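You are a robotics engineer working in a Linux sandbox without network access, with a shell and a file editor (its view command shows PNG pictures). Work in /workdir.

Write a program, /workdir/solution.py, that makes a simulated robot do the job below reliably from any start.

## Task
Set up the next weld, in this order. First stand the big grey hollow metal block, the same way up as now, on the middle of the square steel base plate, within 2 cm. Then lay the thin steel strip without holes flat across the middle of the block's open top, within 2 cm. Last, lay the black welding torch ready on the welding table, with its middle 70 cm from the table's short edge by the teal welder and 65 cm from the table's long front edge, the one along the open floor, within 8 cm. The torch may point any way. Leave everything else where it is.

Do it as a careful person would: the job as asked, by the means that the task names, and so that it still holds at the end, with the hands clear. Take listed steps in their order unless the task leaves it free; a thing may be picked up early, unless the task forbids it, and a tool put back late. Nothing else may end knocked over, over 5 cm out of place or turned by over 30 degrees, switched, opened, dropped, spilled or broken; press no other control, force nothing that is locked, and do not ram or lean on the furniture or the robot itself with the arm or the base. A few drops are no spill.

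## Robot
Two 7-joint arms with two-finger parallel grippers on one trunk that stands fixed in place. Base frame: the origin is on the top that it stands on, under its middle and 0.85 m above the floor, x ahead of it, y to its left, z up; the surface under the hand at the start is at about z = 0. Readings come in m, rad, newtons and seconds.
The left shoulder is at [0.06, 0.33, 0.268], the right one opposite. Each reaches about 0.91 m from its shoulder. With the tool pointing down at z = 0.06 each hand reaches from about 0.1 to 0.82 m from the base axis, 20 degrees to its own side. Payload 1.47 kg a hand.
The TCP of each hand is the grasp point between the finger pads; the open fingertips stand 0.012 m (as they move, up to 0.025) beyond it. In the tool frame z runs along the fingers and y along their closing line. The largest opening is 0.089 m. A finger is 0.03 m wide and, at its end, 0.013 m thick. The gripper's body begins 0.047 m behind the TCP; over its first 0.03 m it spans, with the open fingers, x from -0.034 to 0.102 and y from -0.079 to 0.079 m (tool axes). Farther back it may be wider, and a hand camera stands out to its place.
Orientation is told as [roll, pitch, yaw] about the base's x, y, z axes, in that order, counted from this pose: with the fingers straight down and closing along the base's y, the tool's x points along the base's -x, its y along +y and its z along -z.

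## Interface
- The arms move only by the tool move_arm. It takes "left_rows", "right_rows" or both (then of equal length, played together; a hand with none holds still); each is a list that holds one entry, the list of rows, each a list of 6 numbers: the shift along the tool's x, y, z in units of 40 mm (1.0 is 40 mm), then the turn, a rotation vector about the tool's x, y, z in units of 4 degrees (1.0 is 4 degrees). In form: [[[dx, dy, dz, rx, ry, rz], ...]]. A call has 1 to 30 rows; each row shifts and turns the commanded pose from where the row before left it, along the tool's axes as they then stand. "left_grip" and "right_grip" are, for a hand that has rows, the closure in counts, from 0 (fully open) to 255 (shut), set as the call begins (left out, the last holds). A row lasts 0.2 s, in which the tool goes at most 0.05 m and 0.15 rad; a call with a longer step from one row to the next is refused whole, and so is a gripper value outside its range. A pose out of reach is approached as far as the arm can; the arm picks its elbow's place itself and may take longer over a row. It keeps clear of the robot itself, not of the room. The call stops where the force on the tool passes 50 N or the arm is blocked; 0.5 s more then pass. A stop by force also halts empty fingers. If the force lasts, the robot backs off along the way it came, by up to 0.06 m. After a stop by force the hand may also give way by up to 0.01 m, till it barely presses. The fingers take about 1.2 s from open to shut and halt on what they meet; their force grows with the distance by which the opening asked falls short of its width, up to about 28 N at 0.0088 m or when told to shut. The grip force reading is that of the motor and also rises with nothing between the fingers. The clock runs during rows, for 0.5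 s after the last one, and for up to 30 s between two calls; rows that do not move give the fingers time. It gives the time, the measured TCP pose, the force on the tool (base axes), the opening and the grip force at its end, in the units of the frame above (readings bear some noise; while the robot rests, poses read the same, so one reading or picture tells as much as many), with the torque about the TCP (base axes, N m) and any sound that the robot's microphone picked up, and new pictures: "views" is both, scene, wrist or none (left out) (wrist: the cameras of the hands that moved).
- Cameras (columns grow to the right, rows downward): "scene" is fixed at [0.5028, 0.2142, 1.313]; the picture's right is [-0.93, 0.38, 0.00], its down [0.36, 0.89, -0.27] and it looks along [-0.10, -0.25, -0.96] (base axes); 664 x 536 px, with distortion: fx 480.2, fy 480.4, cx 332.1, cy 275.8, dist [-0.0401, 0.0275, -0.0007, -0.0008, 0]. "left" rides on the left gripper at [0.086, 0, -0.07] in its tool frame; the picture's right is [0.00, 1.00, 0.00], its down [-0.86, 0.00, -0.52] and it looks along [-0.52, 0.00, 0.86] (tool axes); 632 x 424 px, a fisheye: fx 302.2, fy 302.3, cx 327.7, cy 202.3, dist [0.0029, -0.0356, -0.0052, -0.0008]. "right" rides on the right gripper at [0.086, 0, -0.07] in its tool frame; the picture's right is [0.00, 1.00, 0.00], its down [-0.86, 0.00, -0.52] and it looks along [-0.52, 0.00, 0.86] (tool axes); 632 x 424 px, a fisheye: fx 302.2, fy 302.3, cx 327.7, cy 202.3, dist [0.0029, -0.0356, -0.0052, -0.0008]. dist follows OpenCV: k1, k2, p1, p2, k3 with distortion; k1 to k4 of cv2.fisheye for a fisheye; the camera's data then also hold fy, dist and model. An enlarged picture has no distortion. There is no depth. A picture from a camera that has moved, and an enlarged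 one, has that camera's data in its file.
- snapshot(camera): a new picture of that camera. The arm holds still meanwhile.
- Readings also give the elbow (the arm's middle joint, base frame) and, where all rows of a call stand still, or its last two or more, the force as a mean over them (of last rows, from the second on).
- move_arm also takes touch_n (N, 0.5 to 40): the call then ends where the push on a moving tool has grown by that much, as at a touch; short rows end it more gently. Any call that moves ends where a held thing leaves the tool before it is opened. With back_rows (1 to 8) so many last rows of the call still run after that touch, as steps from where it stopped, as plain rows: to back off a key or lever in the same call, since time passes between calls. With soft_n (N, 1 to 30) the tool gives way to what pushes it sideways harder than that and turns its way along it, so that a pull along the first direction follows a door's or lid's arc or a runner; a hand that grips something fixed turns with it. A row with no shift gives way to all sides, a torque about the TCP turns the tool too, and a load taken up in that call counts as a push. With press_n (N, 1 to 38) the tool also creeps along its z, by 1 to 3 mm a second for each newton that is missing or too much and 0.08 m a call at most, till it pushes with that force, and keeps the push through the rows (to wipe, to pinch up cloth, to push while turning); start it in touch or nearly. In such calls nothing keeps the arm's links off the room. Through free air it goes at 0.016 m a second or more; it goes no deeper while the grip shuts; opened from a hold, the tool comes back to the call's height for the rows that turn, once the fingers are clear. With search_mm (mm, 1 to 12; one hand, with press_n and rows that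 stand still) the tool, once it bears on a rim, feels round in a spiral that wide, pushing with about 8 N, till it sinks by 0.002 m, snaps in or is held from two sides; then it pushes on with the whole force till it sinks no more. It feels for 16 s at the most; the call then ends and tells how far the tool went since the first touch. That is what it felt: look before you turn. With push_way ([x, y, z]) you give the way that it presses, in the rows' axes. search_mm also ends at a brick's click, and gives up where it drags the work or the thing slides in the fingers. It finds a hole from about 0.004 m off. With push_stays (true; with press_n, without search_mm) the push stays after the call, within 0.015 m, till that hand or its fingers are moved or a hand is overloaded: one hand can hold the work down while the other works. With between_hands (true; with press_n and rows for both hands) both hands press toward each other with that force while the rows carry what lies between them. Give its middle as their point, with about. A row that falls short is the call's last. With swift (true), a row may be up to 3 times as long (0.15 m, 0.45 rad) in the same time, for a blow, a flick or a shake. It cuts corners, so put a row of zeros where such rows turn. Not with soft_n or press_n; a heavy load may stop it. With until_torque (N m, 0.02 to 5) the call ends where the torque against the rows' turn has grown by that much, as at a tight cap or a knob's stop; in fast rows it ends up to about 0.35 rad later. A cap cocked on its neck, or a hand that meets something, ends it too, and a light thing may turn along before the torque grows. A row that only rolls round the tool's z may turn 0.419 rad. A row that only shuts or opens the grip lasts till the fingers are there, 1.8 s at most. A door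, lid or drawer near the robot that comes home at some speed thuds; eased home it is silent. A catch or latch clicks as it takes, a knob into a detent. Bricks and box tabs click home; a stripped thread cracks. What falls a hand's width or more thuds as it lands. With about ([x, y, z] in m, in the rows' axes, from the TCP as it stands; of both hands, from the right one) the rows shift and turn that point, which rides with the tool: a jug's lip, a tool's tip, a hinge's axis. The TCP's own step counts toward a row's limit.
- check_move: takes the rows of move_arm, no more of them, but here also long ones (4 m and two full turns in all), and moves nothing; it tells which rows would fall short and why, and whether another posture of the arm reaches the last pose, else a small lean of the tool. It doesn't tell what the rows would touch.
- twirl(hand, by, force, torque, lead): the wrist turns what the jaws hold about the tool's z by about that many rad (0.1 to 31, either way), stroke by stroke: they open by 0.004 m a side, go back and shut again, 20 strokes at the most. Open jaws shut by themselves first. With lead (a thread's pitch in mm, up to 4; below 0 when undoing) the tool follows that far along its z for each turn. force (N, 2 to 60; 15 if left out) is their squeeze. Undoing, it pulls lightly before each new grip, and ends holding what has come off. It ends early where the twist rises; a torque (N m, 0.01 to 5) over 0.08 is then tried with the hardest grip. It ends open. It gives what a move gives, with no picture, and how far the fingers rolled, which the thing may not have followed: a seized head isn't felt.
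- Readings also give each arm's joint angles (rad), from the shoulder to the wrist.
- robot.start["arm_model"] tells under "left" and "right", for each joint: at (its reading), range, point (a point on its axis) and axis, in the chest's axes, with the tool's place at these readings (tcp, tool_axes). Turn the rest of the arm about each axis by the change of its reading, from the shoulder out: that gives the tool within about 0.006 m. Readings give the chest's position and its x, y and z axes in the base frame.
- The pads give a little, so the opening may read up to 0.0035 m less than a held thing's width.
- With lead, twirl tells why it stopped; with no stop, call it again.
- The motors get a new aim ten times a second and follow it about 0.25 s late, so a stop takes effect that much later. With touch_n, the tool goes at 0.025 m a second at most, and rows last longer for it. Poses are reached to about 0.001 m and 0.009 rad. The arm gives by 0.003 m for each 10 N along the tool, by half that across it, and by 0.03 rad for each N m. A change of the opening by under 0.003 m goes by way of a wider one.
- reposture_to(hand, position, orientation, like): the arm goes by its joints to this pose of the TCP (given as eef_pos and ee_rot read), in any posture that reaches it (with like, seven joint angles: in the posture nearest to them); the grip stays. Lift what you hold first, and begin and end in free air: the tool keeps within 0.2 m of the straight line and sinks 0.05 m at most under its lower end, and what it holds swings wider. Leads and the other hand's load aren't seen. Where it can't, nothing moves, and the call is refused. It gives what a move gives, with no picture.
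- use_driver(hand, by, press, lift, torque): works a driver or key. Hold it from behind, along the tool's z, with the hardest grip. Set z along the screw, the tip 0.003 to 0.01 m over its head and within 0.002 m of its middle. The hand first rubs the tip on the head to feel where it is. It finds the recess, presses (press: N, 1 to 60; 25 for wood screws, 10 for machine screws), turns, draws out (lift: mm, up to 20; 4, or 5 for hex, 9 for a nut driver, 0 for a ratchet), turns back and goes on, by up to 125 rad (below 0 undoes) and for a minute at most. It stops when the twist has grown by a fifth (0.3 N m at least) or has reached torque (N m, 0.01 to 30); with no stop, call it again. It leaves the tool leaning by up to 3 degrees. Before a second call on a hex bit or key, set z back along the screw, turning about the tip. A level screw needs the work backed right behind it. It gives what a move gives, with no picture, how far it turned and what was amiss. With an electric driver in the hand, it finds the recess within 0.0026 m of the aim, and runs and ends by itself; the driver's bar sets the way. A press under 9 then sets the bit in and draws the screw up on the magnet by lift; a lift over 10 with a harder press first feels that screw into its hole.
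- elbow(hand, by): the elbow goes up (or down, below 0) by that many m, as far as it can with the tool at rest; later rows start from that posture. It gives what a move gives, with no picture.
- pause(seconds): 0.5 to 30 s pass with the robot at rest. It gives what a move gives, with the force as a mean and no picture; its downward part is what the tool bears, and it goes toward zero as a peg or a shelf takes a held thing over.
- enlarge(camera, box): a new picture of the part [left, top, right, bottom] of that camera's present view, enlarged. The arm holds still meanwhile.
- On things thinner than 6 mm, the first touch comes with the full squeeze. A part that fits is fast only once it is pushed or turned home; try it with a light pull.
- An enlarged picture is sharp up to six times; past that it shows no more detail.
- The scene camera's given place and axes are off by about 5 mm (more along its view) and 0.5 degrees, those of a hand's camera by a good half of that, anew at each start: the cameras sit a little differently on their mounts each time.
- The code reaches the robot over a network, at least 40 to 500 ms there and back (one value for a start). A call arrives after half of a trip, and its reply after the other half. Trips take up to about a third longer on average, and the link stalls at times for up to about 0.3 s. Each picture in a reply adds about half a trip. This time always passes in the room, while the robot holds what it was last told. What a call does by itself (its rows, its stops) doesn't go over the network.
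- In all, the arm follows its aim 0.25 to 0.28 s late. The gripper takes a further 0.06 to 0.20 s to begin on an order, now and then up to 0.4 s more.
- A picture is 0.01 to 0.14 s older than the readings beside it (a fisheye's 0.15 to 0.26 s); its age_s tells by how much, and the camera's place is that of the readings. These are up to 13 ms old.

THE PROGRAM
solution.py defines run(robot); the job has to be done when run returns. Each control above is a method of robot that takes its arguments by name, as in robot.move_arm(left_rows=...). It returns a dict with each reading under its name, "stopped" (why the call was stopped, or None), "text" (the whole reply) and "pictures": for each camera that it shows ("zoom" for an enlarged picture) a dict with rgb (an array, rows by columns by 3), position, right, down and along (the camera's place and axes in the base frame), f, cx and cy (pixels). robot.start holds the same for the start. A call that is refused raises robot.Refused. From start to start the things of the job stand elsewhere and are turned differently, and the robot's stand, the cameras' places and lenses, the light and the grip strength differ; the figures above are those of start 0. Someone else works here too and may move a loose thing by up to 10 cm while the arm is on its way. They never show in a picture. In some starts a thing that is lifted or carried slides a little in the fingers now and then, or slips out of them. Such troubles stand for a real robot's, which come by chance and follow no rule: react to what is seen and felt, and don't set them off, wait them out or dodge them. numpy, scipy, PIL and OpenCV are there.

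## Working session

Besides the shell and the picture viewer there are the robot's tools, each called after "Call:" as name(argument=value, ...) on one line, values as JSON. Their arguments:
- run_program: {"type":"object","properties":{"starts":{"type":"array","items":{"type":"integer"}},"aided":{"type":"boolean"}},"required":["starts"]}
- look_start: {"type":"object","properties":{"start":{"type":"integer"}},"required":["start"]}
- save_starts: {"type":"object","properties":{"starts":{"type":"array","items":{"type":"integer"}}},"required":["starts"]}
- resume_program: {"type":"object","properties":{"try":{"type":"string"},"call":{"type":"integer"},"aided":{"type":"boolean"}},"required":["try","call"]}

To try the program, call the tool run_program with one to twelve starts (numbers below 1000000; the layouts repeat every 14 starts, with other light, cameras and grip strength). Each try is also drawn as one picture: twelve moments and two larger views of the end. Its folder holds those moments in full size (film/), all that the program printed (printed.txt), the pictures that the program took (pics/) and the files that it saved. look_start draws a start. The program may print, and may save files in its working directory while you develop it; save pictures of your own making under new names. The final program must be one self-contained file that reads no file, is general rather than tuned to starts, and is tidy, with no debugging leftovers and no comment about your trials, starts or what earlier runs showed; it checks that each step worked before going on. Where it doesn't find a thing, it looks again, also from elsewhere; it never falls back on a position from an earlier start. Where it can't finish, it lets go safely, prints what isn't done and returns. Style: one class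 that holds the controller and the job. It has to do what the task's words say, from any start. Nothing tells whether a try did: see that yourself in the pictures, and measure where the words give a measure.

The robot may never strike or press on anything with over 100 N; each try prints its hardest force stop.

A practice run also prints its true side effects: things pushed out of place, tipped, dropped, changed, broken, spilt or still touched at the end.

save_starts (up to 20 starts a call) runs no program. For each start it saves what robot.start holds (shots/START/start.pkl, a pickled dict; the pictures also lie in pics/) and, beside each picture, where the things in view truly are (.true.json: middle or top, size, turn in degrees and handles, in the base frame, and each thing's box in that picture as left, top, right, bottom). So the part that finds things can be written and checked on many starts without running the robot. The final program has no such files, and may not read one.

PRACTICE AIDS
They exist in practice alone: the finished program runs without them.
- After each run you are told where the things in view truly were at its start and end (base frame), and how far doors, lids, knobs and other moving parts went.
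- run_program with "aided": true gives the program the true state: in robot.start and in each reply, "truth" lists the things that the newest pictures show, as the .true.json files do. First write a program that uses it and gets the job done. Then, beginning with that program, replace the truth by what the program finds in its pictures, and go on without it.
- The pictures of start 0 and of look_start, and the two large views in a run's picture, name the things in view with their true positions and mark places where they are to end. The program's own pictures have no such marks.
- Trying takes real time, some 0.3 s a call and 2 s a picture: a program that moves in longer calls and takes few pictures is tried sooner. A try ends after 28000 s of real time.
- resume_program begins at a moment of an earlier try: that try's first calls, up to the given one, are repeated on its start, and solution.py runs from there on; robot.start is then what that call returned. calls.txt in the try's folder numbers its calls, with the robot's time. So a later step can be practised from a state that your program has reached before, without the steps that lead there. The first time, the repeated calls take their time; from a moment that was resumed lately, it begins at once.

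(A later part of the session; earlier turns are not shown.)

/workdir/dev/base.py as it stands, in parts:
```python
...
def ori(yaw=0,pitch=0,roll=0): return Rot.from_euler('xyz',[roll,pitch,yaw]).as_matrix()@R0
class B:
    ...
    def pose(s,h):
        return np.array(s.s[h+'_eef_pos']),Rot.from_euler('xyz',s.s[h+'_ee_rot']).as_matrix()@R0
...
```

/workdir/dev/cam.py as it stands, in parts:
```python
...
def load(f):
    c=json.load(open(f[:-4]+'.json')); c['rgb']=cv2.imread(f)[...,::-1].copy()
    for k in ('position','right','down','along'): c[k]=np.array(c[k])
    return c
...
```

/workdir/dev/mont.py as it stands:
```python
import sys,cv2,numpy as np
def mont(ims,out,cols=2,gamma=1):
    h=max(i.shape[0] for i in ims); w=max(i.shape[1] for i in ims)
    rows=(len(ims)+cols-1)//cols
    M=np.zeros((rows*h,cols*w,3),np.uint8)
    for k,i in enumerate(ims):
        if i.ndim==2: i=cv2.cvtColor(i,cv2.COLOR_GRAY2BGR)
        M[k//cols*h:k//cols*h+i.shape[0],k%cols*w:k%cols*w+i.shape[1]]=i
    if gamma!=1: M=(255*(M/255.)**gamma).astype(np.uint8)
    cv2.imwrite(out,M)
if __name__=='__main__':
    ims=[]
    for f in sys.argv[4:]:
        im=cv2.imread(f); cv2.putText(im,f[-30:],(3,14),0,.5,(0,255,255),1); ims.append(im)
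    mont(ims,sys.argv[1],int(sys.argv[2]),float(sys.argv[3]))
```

```bash
cd /workdir; cat > dev/collect.py <<'E'
def run(robot):
    b=B(robot); Z=[[0.]*6]
    yaw={'left':0.,'right':0.}
    data=[]
    def go(h,p,y,tag,views='wrist'):
        y=np.radians(y); p0,R=b.pose(h); p=np.array(p,float)
        n=int(np.ceil(max(np.linalg.norm(p-p0)/0.04,abs(y-yaw[h])/0.12,1)))
        rows=[]
        for i in range(1,n+1):
            R1=ori(yaw[h]+(y-yaw[h])*i/n)
            rows.append([float(v) for v in [*(R.T@(p-p0)/n/0.04),*(np.degrees(Rot.from_matrix(R.T@R1).as_rotvec())/4)]]); R=R1
        rows+=Z*1; yaw[h]=y
        while rows:
            a={h+'_rows':[rows[:30]]}; rows=rows[30:]
            if not rows: a['views']=views
            r=robot.move_arm(**a); b.s.update(r)
        print(tag,np.round(np.array(r[h+'_eef_pos'])-p,4),np.round(np.degrees(r[h+'_ee_rot']),1),np.round(r[h+'_joint angles'],1),r['stopped'])
        for t in r['truth']: T[t['name']]=t
        data.append(dict(tag=tag,hand=h,pictures=r['pictures'],truth=r['truth'],pos=r[h+'_eef_pos'],rot=r[h+'_ee_rot']))
    T={t['name']:t for t in robot.start['truth']}
    c=lambda n,z,d=(0,0):[T[n]['centre'][0]+d[0],T[n]['centre'][1]+d[1],z]
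    go('right',[0.36,-0.48,0.32],-100,'corner','both')
    go('right',[0.30,-0.5,0.3],-135,'corner2')
    go('right',[0.48,-0.3,0.3],-100,'torch_far')
    g=(-0.055,-0.022)
    go('right',c('welding torch',0.2,g),-98,'torch_mid98')
    go('right',c('welding torch',0.13,g),-98,'torch_near98')
    go('right',c('welding torch',0.13,g),-188,'torch_near188')
    go('right',c('welding torch',0.08,g),-188,'torch_low188')
    go('right',c('welding torch',0.2,g),-188,'torch_mid188')
    go('right',[0.36,-0.48,0.32],-100,'corner')
    go('left',[0.4,0.25,0.3],90,'over','both')
    go('left',c('steel base plate',0.2),90,'plate90')
    go('left',c('steel base plate',0.2),180,'plate180')
    go('left',c('hollow metal block',0.2),180,'block_mid180')
    go('left',c('hollow metal block',0.14),180,'block180')
    go('left',c('hollow metal block',0.14),90,'block90')
    go('left',c('hollow metal block',0.14),0,'block0')
    go('left',c('hollow metal block',0.22),90,'block_mid90')
    s=np.array(c('steel test strip',0.22)); d=s[:2]-[0.06,0.33]; s[:2]=[0.06,0.33]+d*max(1,0.23/np.linalg.norm(d))
    if s[1]>0.3 : go('left',[0.36,0.3,0.22],90,'via')
    go('left',s,90,'strip_mid','both')
    s[2]=0.12
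    go('left',s,90,'strip_near')
    pickle.dump(data,open('data.pkl','wb'))
E
cat dev/base.py dev/collect.py > solution.py
python dev/mont.py v/m.png 2 0.8 runs/002_start0/pics/004_right.png runs/002_start0/pics/005_right.png; python - <<'E'
import pickle,numpy as np
st=pickle.load(open('/workdir/shots/0/start.pkl','rb'))
for h in ('left','right'):
    m=st['arm_model'][h]
    print(type(m), m.keys() if isinstance(m,dict) else None)
    print(m)
E
```

```text
<class 'dict'> dict_keys(['at', 'range', 'point', 'axis', 'slides', 'tcp', 'tool_axes'])
{'at': [1.41633, -0.43441, -1.06064, 2.19685, -0.40579, 1.19677, -2.58763], 'range': [[-3.05433, 3.05433], [-2.02458, 2.05949], [-3.05433, 3.05433], [-0.05236, 3.15905], [-3.05433, 3.05433], [-1.65806, 3.10669], [-3.05433, 3.05433]], 'point': [[0.06, 0.33, 0.0], [0.06, 0.33, 0.0], [0.041, 0.4518, 0.2658], [0.0899, 0.4359, 0.2766], [0.3993, 0.2805, 0.2179], [0.3993, 0.2805, 0.2179], [0.464, 0.2406, 0.121]], 'axis': [[0.0, 0.0, -1.0], [0.9881, 0.1538, 0.0], [0.0647, -0.4158, -0.9071], [0.3609, 0.8573, -0.3672], [-0.7919, 0.4896, 0.365], [0.5261, 0.8505, 0.0004], [-0.0005, -0.0001, 1.0]], 'slides': [False, False, False, False, False, False, False], 'tcp': [0.464, 0.2406, -0.0288], 'tool_axes': [[-1.0, 0.0, -0.0005], [0.0, 1.0, 0.0001], [0.0005, 0.0001, -1.0]]}
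<class 'dict'> dict_keys(['at', 'range', 'point', 'axis', 'slides', 'tcp', 'tool_axes'])
{'at': [1.05802, -0.56392, -0.42185, 2.22756, -0.2227, 1.44059, -2.41641], 'range': [[-3.05433, 3.05433], [-2.02458, 2.05949], [-3.05433, 3.05433], [-0.05236, 3.15905], [-3.05433, 3.05433], [-1.65806, 3.10669], [-3.05433, 3.05433]], 'point': [[0.06, -0.33, 0.0], [0.06, -0.33, 0.0], [-0.0168, -0.4665, 0.2477], [0.0218, -0.4417, 0.2733], [0.2947, -0.2229, 0.3038], [0.2947, -0.2229, 0.3038], [0.3516, -0.1725, 0.2068]], 'axis': [[0.0, 0.0, 1.0], [-0.8714, 0.4906, 0.0], [-0.2622, -0.4658, 0.8452], [-0.6252, 0.7492, 0.2189], [0.7423, 0.6574, -0.1298], [-0.663, 0.7486, -0.0001], [0.0, 0.0, -1.0]], 'slides': [False, False, False, False, False, False, False], 'tcp': [0.3516, -0.1725, 0.057], 'tool_axes': [[-1.0, 0.0003, 0.0], [0.0003, 1.0, 0.0], [0.0, 0.0, -1.0]]}
```

View /workdir/v/m.png

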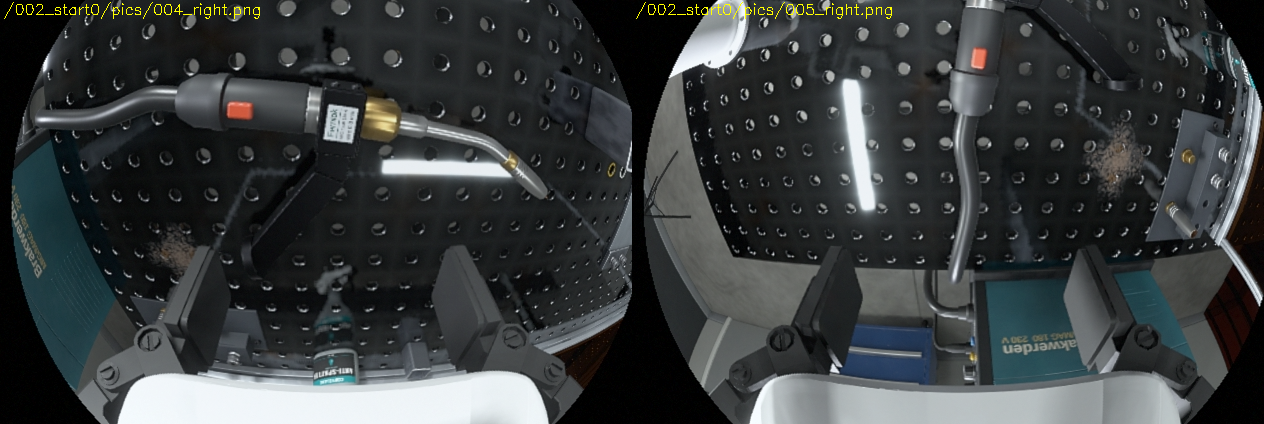

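Call:
run_program(starts=[1,7,8,5,9,12], aided=true)

```text
start 1: the program ran to its end; ended at 56 s after 20 calls; force stops 0; side effects: none; picture: runs/009_start1/film.png
truly, at the start (base frame, m): hollow metal block middle [0.37, 0.08, 0.048], turned -90.0 degrees; base plate top top [0.544, 0.342, 0.008], turned -90.0 degrees; steel test strip middle [0.29, 0.35, 0.003], turned -90.0 degrees; welding torch middle [0.499, -0.283, 0.027], turned -30.0 degrees; welding table tool side top [0.52, -0.34, 0.0], turned -90.0 degrees; gas nozzle middle [0.463, -0.078, 0.027], turned -30.0 degrees; steel base plate middle [0.544, 0.342, 0.004], turned -90.0 degrees; knurled fixture pin middle [0.5, 0.45, 0.009], turned -19.0 degrees; flat fixture stop middle [0.5, 0.477, 0.006], turned -90.0 degrees; knurled fixture pin middle [0.5, 0.5, 0.009], turned -90.0 degrees; knurled fixture pin middle [0.65, 0.3, 0.009], turned 55.0 degrees; knurled fixture pin middle [0.65, 0.35, 0.009], turned -16.0 degrees; flat fixture stop middle [0.65, 0.327, 0.006], turned -90.0 degrees; knurled fixture pin middle [0.6, 0.45, 0.009], turned 18.0 degrees; flat fixture stop middle [0.6, 0.477, 0.006], turned -90.0 degrees; knurled fixture pin middle [0.6, 0.5, 0.009], turned -53.0 degrees
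truly, at the end (base frame, m): hollow metal block middle [0.37, 0.08, 0.048], turned -90.0 degrees; base plate top top [0.544, 0.342, 0.008], turned -90.0 degrees; steel test strip middle [0.29, 0.35, 0.003], turned -90.0 degrees; welding torch middle [0.499, -0.283, 0.027], turned -30.0 degrees; welding table tool side top [0.52, -0.34, 0.0], turned -90.0 degrees; knurled fixture pin middle [0.5, 0.45, 0.009], turned -19.0 degrees; flat fixture stop middle [0.5, 0.477, 0.006], turned -90.0 degrees; knurled fixture pin middle [0.5, 0.5, 0.009], turned -90.0 degrees; steel base plate middle [0.544, 0.342, 0.004], turned -90.0 degrees; torch trigger middle [0.389, -0.385, 0.053], slid to -0.0 (shut 0.0, open 0.003); knurled fixture pin middle [0.6, 0.45, 0.009], turned 18.0 degrees; flat fixture stop middle [0.6, 0.477, 0.006], turned -90.0 degrees; knurled fixture pin middle [0.6, 0.5, 0.009], turned -53.0 degrees; knurled fixture pin middle [0.65, 0.35, 0.009], turned -16.0 degrees; flat fixture stop middle [0.65, 0.327, 0.006], turned -90.0 degrees; knurled fixture pin middle [0.65, 0.3, 0.009], turned 55.0 degrees
truly, parts that move: torch trigger slides from 0 (shut) to 3 (open) mm: -0 at the start, -0 to -0 on the way, -0 at the end; anti-spatter spray bottle trigger turns from 0 (shut) to 20 (open) degrees: -0 at the start, -0 to -0 on the way, -0 at the end
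corner [-0.0005 -0.0021 -0.0003] [   0.     0.3 -100.3] [-0.2 -0.5 -0.2  2.2 -0.1  1.4 -1.8] None
corner2 [-0.0003  0.0022  0.    ] [   0.3   -0.2 -134.8] [-0.4 -0.7 -0.1  2.4 -0.1  1.4 -1.3] None
torch_far [ 0.0011  0.     -0.0008] [  0.    0.1 -99.8] [-0.1 -0.2  0.1  2.   0.   1.3 -1.4] None
torch_mid98 [-0.0008 -0.0007  0.0011] [ -0.1   0.  -98.3] [-0.1 -0.3  0.1  2.4  0.   1.  -1.4] None
torch_near98 [-0.0005  0.0027 -0.0001] [ -0.1   0.  -97.8] [-0.1 -0.1  0.1  2.5  0.   0.8 -1.4] None
torch_near188 [ 0.0009 -0.0023 -0.0003] [ -0.2   0.  172.2] [-0.2 -0.1  0.2  2.5  0.   0.8  0.2] None
torch_low188 [-0.003   0.0001  0.    ] [  0.3   0.2 171.8] [-0.2 -0.   0.2  2.6  0.   0.6  0.2] None
torch_mid188 [ 0.0035 -0.0007 -0.0003] [ -0.2  -0.2 172.2] [-0.2 -0.2  0.3  2.4  0.1  1.   0.1] None
corner [-0.0001  0.0014  0.0025] [   0.    -0.2 -100.3] [-0.1 -0.5 -0.3  2.2 -0.1  1.4 -1.7] None
over [-0.0004  0.0005  0.0006] [ 0.1 -0.2 89.9] [ 0.7 -0.5 -0.3  2.3 -0.2  1.3 -1.2] None
plate90 [ 0.0011 -0.0002 -0.0012] [ 0.   0.2 90.2] [ 0.6  0.1 -0.6  2.   0.1  1.  -1.6] None
plate180 [-0.0011 -0.0005  0.0011] [  -0.1    0.1 -179.9] [ 0.6  0.1 -0.6  2.   0.1  1.  -0.1] None
block_mid180 [-0.0015 -0.0002  0.0012] [  -0.2    0.2 -180. ] [ 1.  -0.2 -0.3  2.3 -0.1  1.   0.7] None
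block180 [0.0002 0.0018 0.0001] [   0.1   -0.3 -179.9] [ 0.9 -0.1 -0.3  2.4 -0.   0.8  0.7] None
block90 [ 0.0016 -0.0009 -0.0008] [-0.1  0.2 89.7] [ 1.  -0.1 -0.3  2.4 -0.   0.8 -0.9] None
block0 [-0.0012 -0.0005  0.0008] [-0.2  0.2  0.3] [ 1.2 -0.1 -0.5  2.4 -0.1  0.8 -2.4] None
block_mid90 [0.0011 0.0001 0.0014] [-0.2  0.1 89.5] [ 1.  -0.2 -0.3  2.3 -0.1  1.1 -0.8] None
via [-0.0033  0.0008  0.0006] [-0.1 -0.4 90. ] [ 0.7 -0.7 -0.5  2.6 -0.4  1.2 -1.1] None
strip_mid [ 0.0018 -0.0014  0.0004] [ 0.3  0.2 90.5] [ 0.6 -1.  -0.5  2.7 -0.4  1.4 -1.2] None
strip_near [0.0001 0.0025 0.0004] [-0.1  0.  89.9] [ 0.5 -0.9 -0.7  3.  -0.6  1.1 -1.2] None

start 7: the program ran to its end; ended at 56 s after 20 calls; force stops 0; side effects: none; picture: runs/009_start7/film.png
truly, at the start (base frame, m): hollow metal block middle [0.42, 0.13, 0.048], turned -90.0 degrees; base plate top top [0.594, 0.392, 0.008], turned -90.0 degrees; steel test strip middle [0.323, 0.451, 0.003], turned -90.0 degrees; welding torch middle [0.549, -0.233, 0.027], turned -30.0 degrees; welding table tool side top [0.57, -0.29, 0.0], turned -90.0 degrees; gas nozzle middle [0.513, -0.028, 0.027], turned -30.0 degrees; torch trigger middle [0.439, -0.335, 0.053], slid to -0.0 (shut 0.0, open 0.003); steel base plate middle [0.594, 0.392, 0.004], turned -90.0 degrees; knurled fixture pin middle [0.55, 0.5, 0.009], turned -19.0 degrees; flat fixture stop middle [0.55, 0.528, 0.006], turned -90.0 degrees; knurled fixture pin middle [0.55, 0.55, 0.009], turned -90.0 degrees; knurled fixture pin middle [0.7, 0.35, 0.009], turned 55.0 degrees
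truly, at the end (base frame, m): hollow metal block middle [0.444, 0.182, 0.048], turned -87.0 degrees; base plate top top [0.594, 0.392, 0.008], turned -90.0 degrees; steel test strip middle [0.323, 0.451, 0.003], turned -90.0 degrees; welding torch middle [0.549, -0.233, 0.027], turned -30.0 degrees; welding table tool side top [0.57, -0.29, 0.0], turned -90.0 degrees; knurled fixture pin middle [0.55, 0.5, 0.009], turned -19.0 degrees; flat fixture stop middle [0.55, 0.528, 0.006], turned -90.0 degrees; knurled fixture pin middle [0.55, 0.55, 0.009], turned -90.0 degrees; steel base plate middle [0.594, 0.392, 0.004], turned -90.0 degrees; torch trigger middle [0.439, -0.335, 0.053], slid to -0.0 (shut 0.0, open 0.003); knurled fixture pin middle [0.65, 0.5, 0.009], turned 18.0 degrees; flat fixture stop middle [0.65, 0.528, 0.006], turned -90.0 degrees; knurled fixture pin middle [0.65, 0.55, 0.009], turned -53.0 degrees; knurled fixture pin middle [0.7, 0.4, 0.009], turned -16.0 degrees; flat fixture stop middle [0.7, 0.378, 0.006], turned -90.0 degrees; knurled fixture pin middle [0.7, 0.35, 0.009], turned 55.0 degrees
truly, parts that move: torch trigger slides from 0 (shut) to 3 (open) mm: -0 at the start, -0 to -0 on the way, -0 at the end
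corner [-0.0033 -0.001  -0.0005] [   0.2    0.1 -100.2] [ 0.  -0.5 -0.4  2.2 -0.2  1.4 -1.7] None
corner2 [0.0024 0.0012 0.0008] [  -0.1   -0.2 -134.8] [-0.2 -0.7 -0.3  2.4 -0.2  1.4 -1.2] None
torch_far [-0.0004 -0.0016  0.0001] [  -0.1    0.2 -100.1] [ 0.2 -0.2 -0.1  2.  -0.   1.3 -1.3] None
torch_mid98 [ 0.0006 -0.002  -0.0017] [ -0.1  -0.3 -98. ] [ 0.2 -0.1 -0.   2.2 -0.   1.  -1.3] None
torch_near98 [-0.0008  0.0045  0.0013] [  0.2  -0.1 -98.1] [ 0.2  0.  -0.   2.3 -0.   0.8 -1.2] None
torch_near188 [ 0.0005 -0.0027  0.0005] [ -0.2   0.  172.1] [ 0.2  0.  -0.1  2.3  0.   0.8  0.3] None
torch_low188 [0.0001 0.0007 0.0002] [ -0.2   0.  172.2] [ 0.2  0.1 -0.   2.3  0.   0.7  0.3] None
torch_mid188 [ 0.0006  0.0025 -0.0003] [  0.3   0.  171.7] [ 0.2 -0.1 -0.   2.2 -0.   1.   0.3] None
corner [ 0.0024 -0.0007  0.0024] [   0.2    0.  -100.1] [ 0.2 -0.6 -0.5  2.2 -0.3  1.4 -1.6] None
over [-0.0003 -0.0013  0.0004] [ 0.  -0.3 89.9] [ 1.  -0.6 -0.6  2.2 -0.3  1.4 -1. ] None
plate90 [ 0.0025  0.0016 -0.0022] [ 0.1  0.3 90.2] [ 0.8  0.5 -1.1  1.8  0.4  1.2 -2. ] None
plate180 [-0.0011 -0.0005  0.0017] [   0.     0.1 -179.9] [ 1.   0.7 -1.4  1.8  0.7  1.3 -0.6] None
block_mid180 [-0.0005 -0.0003 -0.0006] [   0.     0.2 -180. ] [ 2.1  0.8 -1.9  2.2  0.8  1.3 -0.1] None
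block180 [0.0004 0.0024 0.0015] [  -0.2   -0.3 -180. ] [ 2.1  0.8 -1.7  2.3  0.9  1.2 -0.2] None
block90 [-0.002  -0.0013 -0.001 ] [ 0.3  0.3 89.8] [ 2.1  0.4 -1.7  2.4  0.5  0.9 -1.6] None
block0 [ 0.0006 -0.0006  0.0004] [ 0.1 -0.3  0.1] [ 2.3  0.2 -2.   2.4  0.2  0.8 -2.9] None
block_mid90 [-0.0001  0.0002  0.0008] [-0.3 -0.1 89.8] [ 2.2  0.6 -2.   2.2  0.6  1.2 -1.7] None
via [-0.0008 -0.0019 -0.0012] [ 0.3  0.1 90.2] [ 2.3  0.8 -2.4  2.6  0.5  1.3 -2. ] None
strip_mid [0.0009 0.     0.    ] [ 0.  0. 90.] [ 2.1  0.7 -2.7  2.6  0.3  1.2 -2.3] None
strip_near [-0.001  -0.0004  0.0031] [ 0.  -0.1 89.9] [ 2.1  0.6 -2.5  2.8  0.4  0.9 -2.3] None

start 8: the program ran to its end; ended at 54 s after 19 calls; force stops 0; side effects: none; picture: runs/009_start8/film.png
truly, at the start (base frame, m): hollow metal block middle [0.37, 0.03, 0.048], turned -90.0 degrees; base plate top top [0.544, 0.292, 0.008], turned -90.0 degrees; steel test strip middle [0.178, 0.027, 0.003], turned -90.0 degrees; welding torch middle [0.499, -0.333, 0.027], turned -30.0 degrees; welding table tool side top [0.52, -0.39, 0.0], turned -90.0 degrees; gas nozzle middle [0.463, -0.128, 0.027], turned -30.0 degrees; torch trigger middle [0.389, -0.435, 0.053], slid to -0.0 (shut 0.0, open 0.003); steel base plate middle [0.544, 0.292, 0.004], turned -90.0 degrees; knurled fixture pin middle [0.5, 0.4, 0.009], turned -19.0 degrees; knurled fixture pin middle [0.65, 0.25, 0.009], turned 55.0 degrees; flat fixture stop middle [0.5, 0.427, 0.006], turned -90.0 degrees; flat fixture stop middle [0.65, 0.277, 0.006], turned -90.0 degrees; knurled fixture pin middle [0.65, 0.3, 0.009], turned -16.0 degrees
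truly, at the end (base frame, m): hollow metal block middle [0.37, 0.03, 0.048], turned -90.0 degrees; base plate top top [0.544, 0.292, 0.008], turned -90.0 degrees; steel test strip middle [0.178, 0.027, 0.003], turned -90.0 degrees; welding torch middle [0.499, -0.333, 0.027], turned -30.0 degrees; welding table tool side top [0.52, -0.39, 0.0], turned -90.0 degrees; torch trigger middle [0.389, -0.435, 0.053], slid to -0.0 (shut 0.0, open 0.003); gas nozzle middle [0.463, -0.128, 0.027], turned -30.0 degrees
truly, parts that move: torch trigger slides from 0 (shut) to 3 (open) mm: -0 at the start, -0 to -0 on the way, -0 at the end; anti-spatter spray bottle trigger turns from 0 (shut) to 20 (open) degrees: -0 at the start, -0 to -0 on the way, -0 at the end
corner [0.     0.0007 0.0004] [   0.     0.2 -100.1] [ 0.6 -0.7 -0.7  2.2 -0.5  1.5 -1.4] None
corner2 [-0.0009 -0.0006 -0.0008] [   0.2    0.  -135.1] [ 0.3 -0.9 -0.6  2.4 -0.5  1.5 -0.9] None
torch_far [-0.0002 -0.0021 -0.0007] [  0.1   0.  -99.8] [ 0.8 -0.3 -0.6  2.  -0.2  1.3 -1.2] None
torch_mid98 [0.0008 0.0009 0.0002] [ -0.4  -0.1 -97.9] [ 0.7 -0.3 -0.8  2.4 -0.3  1.  -1.3] None
torch_near98 [0.001  0.0008 0.0003] [  0.1   0.1 -97.9] [ 0.8 -0.2 -0.8  2.5 -0.2  0.8 -1.3] None
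torch_near188 [-0.0013  0.0015  0.0001] [  0.    0.  171.8] [ 0.5 -0.2 -0.6  2.5 -0.1  0.8  0.2] None
torch_low188 [ 0.0001 -0.0008  0.0014] [  0.    0.  171.8] [ 0.6 -0.  -0.6  2.5 -0.   0.6  0.1] None
torch_mid188 [-0.0007 -0.0008 -0.0002] [  0.1   0.  172.4] [ 0.6 -0.3 -0.6  2.4 -0.2  1.   0.2] None
corner [ 0.0002  0.001  -0.0019] [   0.     0.3 -100.1] [ 0.7 -0.8 -0.8  2.2 -0.5  1.6 -1.3] None
over [0.0003 0.0004 0.0007] [ 0.   0.1 89.8] [ 0.6 -0.5 -0.3  2.3 -0.2  1.3 -1.2] None
plate90 [-0.0019  0.0011  0.0009] [ 0.  -0.1 90.3] [ 0.6  0.1 -0.5  2.   0.   1.  -1.5] None
plate180 [ 0.0012 -0.0014 -0.0011] [  0.   -0.1 179.9] [ 0.6  0.1 -0.5  2.   0.1  1.   0. ] None
block_mid180 [ 0.0015 -0.0003 -0.003 ] [ -0.1   0.1 179.9] [ 1.  -0.1 -0.2  2.2 -0.   1.   0.8] None
block180 [-0.0009 -0.0015 -0.0003] [ -0.1   0.  179.9] [ 1.  -0.  -0.2  2.3 -0.   0.8  0.8] None
block90 [-0.0007  0.0021  0.0023] [ 0.   0.1 90. ] [ 1.  -0.  -0.2  2.3 -0.   0.8 -0.8] None
block0 [-0.0004  0.     -0.0008] [0.  0.2 0.1] [ 0.9 -0.  -0.2  2.3  0.   0.8 -2.4] None
block_mid90 [0.0001 0.0011 0.0006] [ 0.   0.2 89.9] [ 1.  -0.1 -0.2  2.2 -0.   1.1 -0.8] None
strip_mid [ 0.0005 -0.0003 -0.0018] [-0.4  0.  90.1] [ 1.2 -0.5  0.   2.5  0.   1.1 -0.4] None
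strip_near [-0.0014 -0.0008  0.0013] [ 0.2 -0.2 90.1] [ 1.1 -0.3  0.1  2.7  0.   0.8 -0.4] None

start 5: the program ran to its end; ended at 50 s after 19 calls; force stops 0; side effects: none; picture: runs/009_start5/film.png
truly, at the start (base frame, m): hollow metal block middle [0.37, 0.03, 0.048], turned -90.0 degrees; base plate top top [0.544, 0.292, 0.008], turned -90.0 degrees; steel test strip middle [0.175, 0.139, 0.003], turned -90.0 degrees; welding torch middle [0.499, -0.333, 0.027], turned -30.0 degrees; welding table tool side top [0.52, -0.39, 0.0], turned -90.0 degrees; gas nozzle middle [0.463, -0.128, 0.027], turned -30.0 degrees; steel base plate middle [0.544, 0.292, 0.004], turned -90.0 degrees; knurled fixture pin middle [0.5, 0.4, 0.009], turned -19.0 degrees; knurled fixture pin middle [0.65, 0.25, 0.009], turned 55.0 degrees; flat fixture stop middle [0.5, 0.427, 0.006], turned -90.0 degrees; flat fixture stop middle [0.65, 0.277, 0.006], turned -90.0 degrees; knurled fixture pin middle [0.65, 0.3, 0.009], turned -16.0 degrees; torch trigger middle [0.389, -0.435, 0.053], slid to -0.0 (shut 0.0, open 0.003); knurled fixture pin middle [0.5, 0.45, 0.009], turned -90.0 degrees; knurled fixture pin middle [0.6, 0.4, 0.009], turned 18.0 degrees; flat fixture stop middle [0.6, 0.427, 0.006], turned -90.0 degrees
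truly, at the end (base frame, m): hollow metal block middle [0.37, 0.03, 0.048], turned -90.0 degrees; base plate top top [0.544, 0.292, 0.008], turned -90.0 degrees; steel test strip middle [0.175, 0.139, 0.003], turned -90.0 degrees; welding torch middle [0.499, -0.333, 0.027], turned -30.0 degrees; welding table tool side top [0.52, -0.39, 0.0], turned -90.0 degrees; torch trigger middle [0.389, -0.435, 0.053], slid to -0.0 (shut 0.0, open 0.003); gas nozzle middle [0.463, -0.128, 0.027], turned -30.0 degrees; steel base plate middle [0.544, 0.292, 0.004], turned -90.0 degrees; knurled fixture pin middle [0.5, 0.4, 0.009], turned -19.0 degrees; flat fixture stop middle [0.5, 0.427, 0.006], turned -90.0 degrees
truly, parts that move: torch trigger slides from 0 (shut) to 3 (open) mm: -0 at the start, -0 to -0 on the way, -0 at the end; anti-spatter spray bottle trigger turns from 0 (shut) to 20 (open) degrees: -0 at the start, -0 to -0 on the way, -0 at the end
corner [-0.0017  0.0006 -0.0018] [   0.    -0.1 -100.1] [ 0.6 -0.8 -0.7  2.2 -0.5  1.5 -1.4] None
corner2 [ 0.0019 -0.0003  0.0008] [   0.     0.3 -134.8] [ 0.3 -0.9 -0.6  2.4 -0.5  1.5 -0.9] None
torch_far [ 0.0006  0.0001 -0.0032] [  -0.3    0.1 -100.1] [ 0.8 -0.2 -0.7  2.  -0.2  1.3 -1.2] None
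torch_mid98 [ 0.0009 -0.0001  0.0021] [  0.3  -0.3 -98.1] [ 0.7 -0.4 -0.7  2.4 -0.3  1.  -1.3] None
torch_near98 [-0.0022 -0.0001  0.0001] [ -0.1  -0.1 -98.1] [ 0.8 -0.2 -0.8  2.5 -0.2  0.8 -1.3] None
torch_near188 [ 0.0012 -0.0006  0.0013] [ -0.2  -0.1 172.2] [ 0.5 -0.2 -0.6  2.5 -0.1  0.8  0.2] None
torch_low188 [-0.0004 -0.0022 -0.0004] [  0.1   0.2 171.7] [ 0.6 -0.  -0.6  2.5 -0.   0.6  0.1] None
torch_mid188 [0.0016 0.0038 0.0021] [ -0.2  -0.2 172.2] [ 0.6 -0.3 -0.6  2.4 -0.2  1.   0.2] None
corner [-0.0016 -0.003  -0.0019] [   0.2   -0.3 -100.2] [ 0.7 -0.8 -0.8  2.2 -0.5  1.6 -1.3] None
over [-0.0006  0.0008  0.0011] [-0.1 -0.1 90.1] [ 0.3 -0.4 -0.1  2.3 -0.   1.3 -1.3] None
plate90 [-0.0015 -0.0007 -0.0022] [ 0.1  0.1 90. ] [ 0.3  0.1 -0.2  2.   0.   1.  -1.5] None
plate180 [ 0.0009 -0.0003  0.0026] [  0.    0.2 179.9] [ 0.3  0.1 -0.3  2.   0.   1.   0.1] None
block_mid180 [ 0.0009 -0.0022 -0.0005] [  0.   -0.4 180. ] [ 0.6 -0.1  0.1  2.2  0.   1.   0.8] None
block180 [0.0004 0.0037 0.    ] [   0.     0.4 -180. ] [ 0.6 -0.   0.1  2.3 -0.   0.8  0.8] None
block90 [-0.0002 -0.0018  0.0004] [ 0.3 -0.1 90.1] [ 0.6  0.   0.2  2.3  0.   0.8 -0.8] None
block0 [-0.001   0.0004  0.0008] [-0.2  0.1  0. ] [ 0.6 -0.   0.2  2.3  0.   0.8 -2.4] None
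block_mid90 [ 0.0004 -0.0007  0.0003] [-0.4 -0.1 89.8] [ 0.5 -0.1  0.2  2.2  0.   1.1 -0.8] None
strip_mid [-0.0009 -0.0003  0.0022] [ 0.3 -0.1 90.2] [ 0.8 -0.9  0.2  2.8  0.2  1.3 -0.7] None
strip_near [ 0.0007  0.0001 -0.0018] [-0.1  0.2 89.7] [ 0.8 -0.8  0.2  3.   0.2  0.9 -0.7] None

start 9: the program ran to its end; ended at 51 s after 19 calls; force stops 0; side effects: none; picture: runs/009_start9/film.png
truly, at the start (base frame, m): hollow metal block middle [0.37, 0.13, 0.048], turned -90.0 degrees; base plate top top [0.544, 0.392, 0.008], turned -90.0 degrees; steel test strip middle [0.2, 0.084, 0.003], turned -90.0 degrees; welding torch middle [0.499, -0.233, 0.027], turned -30.0 degrees; welding table tool side top [0.52, -0.29, 0.0], turned -90.0 degrees; gas nozzle middle [0.463, -0.028, 0.027], turned -30.0 degrees; torch trigger middle [0.389, -0.335, 0.053], slid to -0.0 (shut 0.0, open 0.003); steel base plate middle [0.544, 0.392, 0.004], turned -90.0 degrees; anti-spatter spray bottle trigger middle [0.835, -0.211, 0.18], turned to -0.0 degrees (shut 0.0, open 20.0); knurled fixture pin middle [0.5, 0.5, 0.009], turned -19.0 degrees; flat fixture stop middle [0.5, 0.528, 0.006], turned -90.0 degrees; knurled fixture pin middle [0.65, 0.35, 0.009], turned 55.0 degrees; knurled fixture pin middle [0.5, 0.55, 0.009], turned -90.0 degrees; flat fixture stop middle [0.65, 0.378, 0.006], turned -90.0 degrees; knurled fixture pin middle [0.65, 0.4, 0.009], turned -16.0 degrees
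truly, at the end (base frame, m): hollow metal block middle [0.37, 0.13, 0.048], turned -90.0 degrees; base plate top top [0.544, 0.392, 0.008], turned -90.0 degrees; steel test strip middle [0.2, 0.084, 0.003], turned -90.0 degrees; welding torch middle [0.499, -0.233, 0.027], turned -30.0 degrees; welding table tool side top [0.52, -0.29, 0.0], turned -90.0 degrees; gas nozzle middle [0.463, -0.028, 0.027], turned -30.0 degrees; torch trigger middle [0.389, -0.335, 0.053], slid to -0.0 (shut 0.0, open 0.003)
truly, parts that move: torch trigger slides from 0 (shut) to 3 (open) mm: -0 at the start, -0 to -0 on the way, -0 at the end; anti-spatter spray bottle trigger turns from 0 (shut) to 20 (open) degrees: -0 at the start, -0 to -0 on the way, -0 at the end
corner [-0.0004  0.0002 -0.0008] [   0.1    0.2 -100.1] [ 0.3 -0.6 -0.6  2.2 -0.3  1.4 -1.6] None
corner2 [-0.0001  0.0001  0.0008] [   0.3   -0.2 -134.7] [ 0.  -0.7 -0.5  2.4 -0.3  1.4 -1.1] None
torch_far [ 0.0012 -0.0008 -0.0011] [  -0.5    0.2 -100.1] [ 0.4 -0.2 -0.3  2.  -0.1  1.3 -1.3] None
torch_mid98 [-0.0011  0.0002  0.0001] [  0.2  -0.1 -98.4] [ 0.4 -0.2 -0.2  2.4 -0.1  1.  -1.2] None
torch_near98 [ 0.0011 -0.0004  0.0005] [  0.2  -0.1 -97.9] [ 0.4 -0.1 -0.2  2.5 -0.   0.8 -1.2] None
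torch_near188 [0.0001 0.0003 0.0003] [  0.   -0.2 172.1] [ 0.3 -0.1 -0.1  2.5 -0.   0.8  0.3] None
torch_low188 [-0.0001  0.0005  0.0003] [  0.   -0.3 172.2] [ 0.3  0.  -0.1  2.5  0.   0.6  0.3] None
torch_mid188 [-0.0017 -0.002   0.    ] [ -0.2   0.3 171.6] [ 0.3 -0.2 -0.1  2.4 -0.   1.   0.4] None
corner [ 0.0016  0.0004 -0.0002] [  0.    0.  -99.9] [ 0.4 -0.7 -0.7  2.2 -0.4  1.5 -1.5] None
over [ 0.0003  0.0002 -0.0004] [ 0.2 -0.1 90. ] [ 0.7 -0.5 -0.4  2.3 -0.2  1.3 -1.2] None
plate90 [ 0.     -0.0011  0.0013] [-0.3 -0.1 89.9] [ 0.7  0.1 -0.8  2.   0.1  1.  -1.8] None
plate180 [ 0.0001  0.001  -0.0003] [   0.3    0.2 -179.8] [ 0.8  0.1 -1.   2.   0.1  1.  -0.2] None
block_mid180 [ 0.0002 -0.0001 -0.0003] [  -0.1   -0.3 -179.8] [ 1.  -0.3 -0.4  2.4 -0.2  1.   0.7] None
block180 [-0.0004  0.001  -0.0009] [ -0.2   0.1 179.7] [ 1.  -0.2 -0.5  2.5 -0.1  0.8  0.7] None
block90 [-0.0005 -0.0012  0.001 ] [ 0.1  0.1 90. ] [ 1.3 -0.3 -0.7  2.5 -0.2  0.8 -0.8] None
block0 [ 0.0002  0.     -0.0004] [0.  0.  0.1] [ 1.6 -0.4 -1.   2.5 -0.4  0.9 -2.2] None
block_mid90 [ 0.0002  0.0001 -0.0001] [-0.1  0.2 90.1] [ 1.2 -0.4 -0.6  2.4 -0.2  1.1 -0.8] None
strip_mid [-0.001   0.0003  0.0007] [-0.1  0.1 90. ] [ 1.3 -0.7 -0.2  2.6 -0.2  1.2 -0.4] None
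strip_near [ 0.0012  0.0014 -0.0007] [ 0.3 -0.1 89.9] [ 1.3 -0.5 -0.3  2.8 -0.2  0.8 -0.4] None

start 12: the program ran to its end; ended at 51 s after 19 calls; force stops 0; side effects: none; picture: runs/009_start12/film.png
truly, at the start (base frame, m): hollow metal block middle [0.37, 0.08, 0.048], turned -90.0 degrees; base plate top top [0.544, 0.342, 0.008], turned -90.0 degrees; steel test strip middle [0.259, 0.272, 0.003], turned -90.0 degrees; welding torch middle [0.499, -0.283, 0.027], turned -30.0 degrees; welding table tool side top [0.52, -0.34, 0.0], turned -90.0 degrees; gas nozzle middle [0.463, -0.078, 0.027], turned -30.0 degrees; steel base plate middle [0.544, 0.342, 0.004], turned -90.0 degrees; torch trigger middle [0.389, -0.385, 0.053], slid to -0.0 (shut 0.0, open 0.003); knurled fixture pin middle [0.5, 0.45, 0.009], turned -19.0 degrees; flat fixture stop middle [0.5, 0.477, 0.006], turned -90.0 degrees; knurled fixture pin middle [0.5, 0.5, 0.009], turned -90.0 degrees; knurled fixture pin middle [0.65, 0.3, 0.009], turned 55.0 degrees; knurled fixture pin middle [0.65, 0.35, 0.009], turned -16.0 degrees; knurled fixture pin middle [0.6, 0.45, 0.009], turned 18.0 degrees; flat fixture stop middle [0.65, 0.327, 0.006], turned -90.0 degrees; anti-spatter spray bottle trigger middle [0.834, -0.261, 0.18], turned to -0.0 degrees (shut 0.0, open 20.0)
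truly, at the end (base frame, m): hollow metal block middle [0.37, 0.08, 0.048], turned -90.0 degrees; base plate top top [0.544, 0.342, 0.008], turned -90.0 degrees; steel test strip middle [0.259, 0.272, 0.003], turned -90.0 degrees; welding torch middle [0.499, -0.283, 0.027], turned -30.0 degrees; welding table tool side top [0.52, -0.34, 0.0], turned -90.0 degrees; torch trigger middle [0.389, -0.385, 0.053], slid to -0.0 (shut 0.0, open 0.003); steel base plate middle [0.544, 0.342, 0.004], turned -90.0 degrees; knurled fixture pin middle [0.5, 0.45, 0.009], turned -19.0 degrees; flat fixture stop middle [0.5, 0.477, 0.006], turned -90.0 degrees; knurled fixture pin middle [0.5, 0.5, 0.009], turned -90.0 degrees; knurled fixture pin middle [0.6, 0.45, 0.009], turned 18.0 degrees; knurled fixture pin middle [0.65, 0.3, 0.009], turned 55.0 degrees; flat fixture stop middle [0.65, 0.327, 0.006], turned -90.0 degrees; knurled fixture pin middle [0.65, 0.35, 0.009], turned -16.0 degrees; gas nozzle middle [0.463, -0.078, 0.027], turned -30.0 degrees; flat fixture stop middle [0.6, 0.477, 0.006], turned -90.0 degrees
truly, parts that move: torch trigger slides from 0 (shut) to 3 (open) mm: -0 at the start, -0 to -0 on the way, -0 at the end; anti-spatter spray bottle trigger turns from 0 (shut) to 20 (open) degrees: -0 at the start, -0 to -0 on the way, -0 at the end
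corner [-0.0015 -0.0015  0.0011] [   0.     0.1 -100.2] [-0.  -0.5 -0.3  2.2 -0.2  1.4 -1.7] None
corner2 [ 0.0013  0.0026 -0.0018] [   0.     0.  -134.7] [-0.2 -0.7 -0.3  2.4 -0.2  1.4 -1.2] None
torch_far [-0.0003 -0.0001  0.0005] [   0.1   -0.2 -100.3] [ 0.1 -0.2 -0.   2.  -0.   1.3 -1.3] None
torch_mid98 [ 0.0006 -0.0025  0.0006] [ -0.2   0.2 -97.8] [ 0.1 -0.2 -0.1  2.4 -0.   1.  -1.4] None
torch_near98 [ 0.0002 -0.0004  0.0001] [  0.1   0.  -98.1] [ 0.1 -0.1 -0.1  2.5 -0.   0.8 -1.4] None
torch_near188 [-0.0002  0.0012 -0.0002] [  0.1   0.  172. ] [ 0.  -0.1  0.1  2.5  0.   0.8  0.2] None
torch_low188 [-0.0005  0.      0.0002] [  0.2  -0.1 172.1] [ 0.  -0.   0.1  2.5 -0.   0.6  0.2] None
torch_mid188 [-0.0003  0.0008  0.0017] [ -0.4   0.1 172. ] [ 0.  -0.3  0.1  2.4  0.   1.   0.2] None
corner [-0.0003 -0.002  -0.0009] [  -0.1    0.  -100.1] [ 0.1 -0.6 -0.4  2.2 -0.2  1.4 -1.6] None
over [-0.0005  0.0001  0.0005] [-0.1 -0.2 90.2] [ 1.  -0.6 -0.6  2.2 -0.3  1.4 -1. ] None
plate90 [ 0.0033 -0.001  -0.0013] [ 0.2  0.3 89.6] [ 1.1  0.2 -1.2  2.   0.3  1.1 -1.8] None
plate180 [-0.0027 -0.0002  0.0009] [  -0.2    0.3 -179.8] [ 1.3  0.5 -1.5  2.   0.5  1.1 -0.4] None
block_mid180 [-0.0029 -0.0004 -0.0017] [ -0.1  -0.1 180. ] [ 2.4  0.8 -1.9  2.3  0.8  1.3  0. ] None
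block180 [ 0.0026 -0.0015  0.0026] [  0.4  -0.2 179.9] [ 2.3  0.8 -1.8  2.4  0.9  1.2  0. ] None
block90 [0.     0.0017 0.0005] [-0.3  0.1 90.2] [ 2.5  0.5 -1.8  2.4  0.6  0.9 -1.3] None
block0 [-0.0001 -0.0002  0.0004] [0.2 0.  0. ] [ 2.7  0.2 -2.1  2.4  0.3  0.8 -2.7] None
block_mid90 [0.0008 0.0002 0.    ] [-0.1  0.1 89.8] [ 2.5  0.6 -2.   2.3  0.6  1.2 -1.4] None
strip_mid [-0.0011 -0.0007 -0.0021] [ 0.2 -0.1 90.2] [ 2.7  1.1 -2.6  2.7  0.5  1.4 -1.8] None
strip_near [ 0.0006 -0.0018  0.0019] [ 0.3 -0.2 90.2] [ 2.6  1.  -2.3  2.9  0.8  1.2 -1.9] None
```

```bash
cd /workdir; ls runs/009_start1; cat > dev/a.py <<'E'
import pickle,sys,numpy as np,cv2
from mont import mont
D=pickle.load(open('../runs/009_start7/data.pkl','rb'))
for d in D:
    print(d['tag'],[ (t['name'][:10],t['centre']) for t in d['truth'] if t['name'] in('hollow metal block',)], d['pos'])
ims=[]
for d in D:
    if d['tag'] in ('corner','corner2','torch_near98','torch_near188','torch_low188','torch_mid188') and len(ims)<6:
        im=d['pictures'][d['hand']]['rgb'][...,::-1].copy(); cv2.putText(im,d['tag'],(3,14),0,.5,(0,255,255),1); ims.append(im)
mont(ims,'../v/m.png',2,0.8)
print({k:v for k,v in D[0]['pictures']['right'].items() if k!='rgb'})
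E
cd dev; python a.py
```

```text
calls.txt
data.pkl
film
film.png
pics
printed.txt
solution.py
corner [('hollow met', [0.42, 0.13, 0.048])] [0.3567, -0.481, 0.3195]
corner2 [('hollow met', [0.42, 0.13, 0.048])] [0.3024, -0.4988, 0.3008]
torch_far [('hollow met', [0.42, 0.13, 0.048])] [0.4796, -0.3016, 0.3001]
torch_mid98 [('hollow met', [0.42, 0.13, 0.048])] [0.4946, -0.257, 0.1983]
torch_near98 [('hollow met', [0.42, 0.13, 0.048])] [0.4932, -0.2505, 0.1313]
torch_near188 [('hollow met', [0.42, 0.13, 0.048])] [0.4945, -0.2577, 0.1305]
torch_low188 [('hollow met', [0.42, 0.13, 0.048])] [0.4941, -0.2543, 0.0802]
torch_mid188 [('hollow met', [0.42, 0.13, 0.048])] [0.4946, -0.2525, 0.1997]
corner [('hollow met', [0.42, 0.13, 0.048])] [0.3624, -0.4807, 0.3224]
over [('hollow met', [0.42, 0.13, 0.048])] [0.3997, 0.2487, 0.3004]
plate90 [('hollow met', [0.42, 0.13, 0.048])] [0.5965, 0.3936, 0.1978]
plate180 [('hollow met', [0.42, 0.13, 0.048])] [0.5929, 0.3915, 0.2017]
block_mid180 [('hollow met', [0.42, 0.13, 0.048])] [0.4195, 0.1297, 0.1994]
block180 [('hollow met', [0.443, 0.179, 0.048])] [0.4204, 0.1324, 0.1415]
block90 [('hollow met', [0.444, 0.182, 0.048])] [0.441, 0.1777, 0.139]
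block0 [('hollow met', [0.444, 0.182, 0.048])] [0.4446, 0.1814, 0.1404]
block_mid90 [('hollow met', [0.444, 0.182, 0.048])] [0.4439, 0.1822, 0.2208]
via [('hollow met', [0.444, 0.182, 0.048])] [0.3592, 0.2981, 0.2188]
strip_mid [('hollow met', [0.444, 0.182, 0.048])] [0.3239, 0.451, 0.22]
strip_near [('hollow met', [0.444, 0.182, 0.048])] [0.322, 0.4506, 0.1231]
{'position': array([ 0.3717, -0.3964,  0.3904]), 'right': array([ 0.9841, -0.1779,  0.0044]), 'down': array([-0.1547, -0.8432,  0.5149]), 'along': array([-0.0879, -0.5074, -0.8573]), 'f': 302.2, 'cx': 327.7, 'cy': 202.3, 'fy': 302.3, 'dist': array([ 0.0029, -0.0356, -0.0052, -0.0008]), 'model': 'fisheye', 'age_s': 0.241}
```

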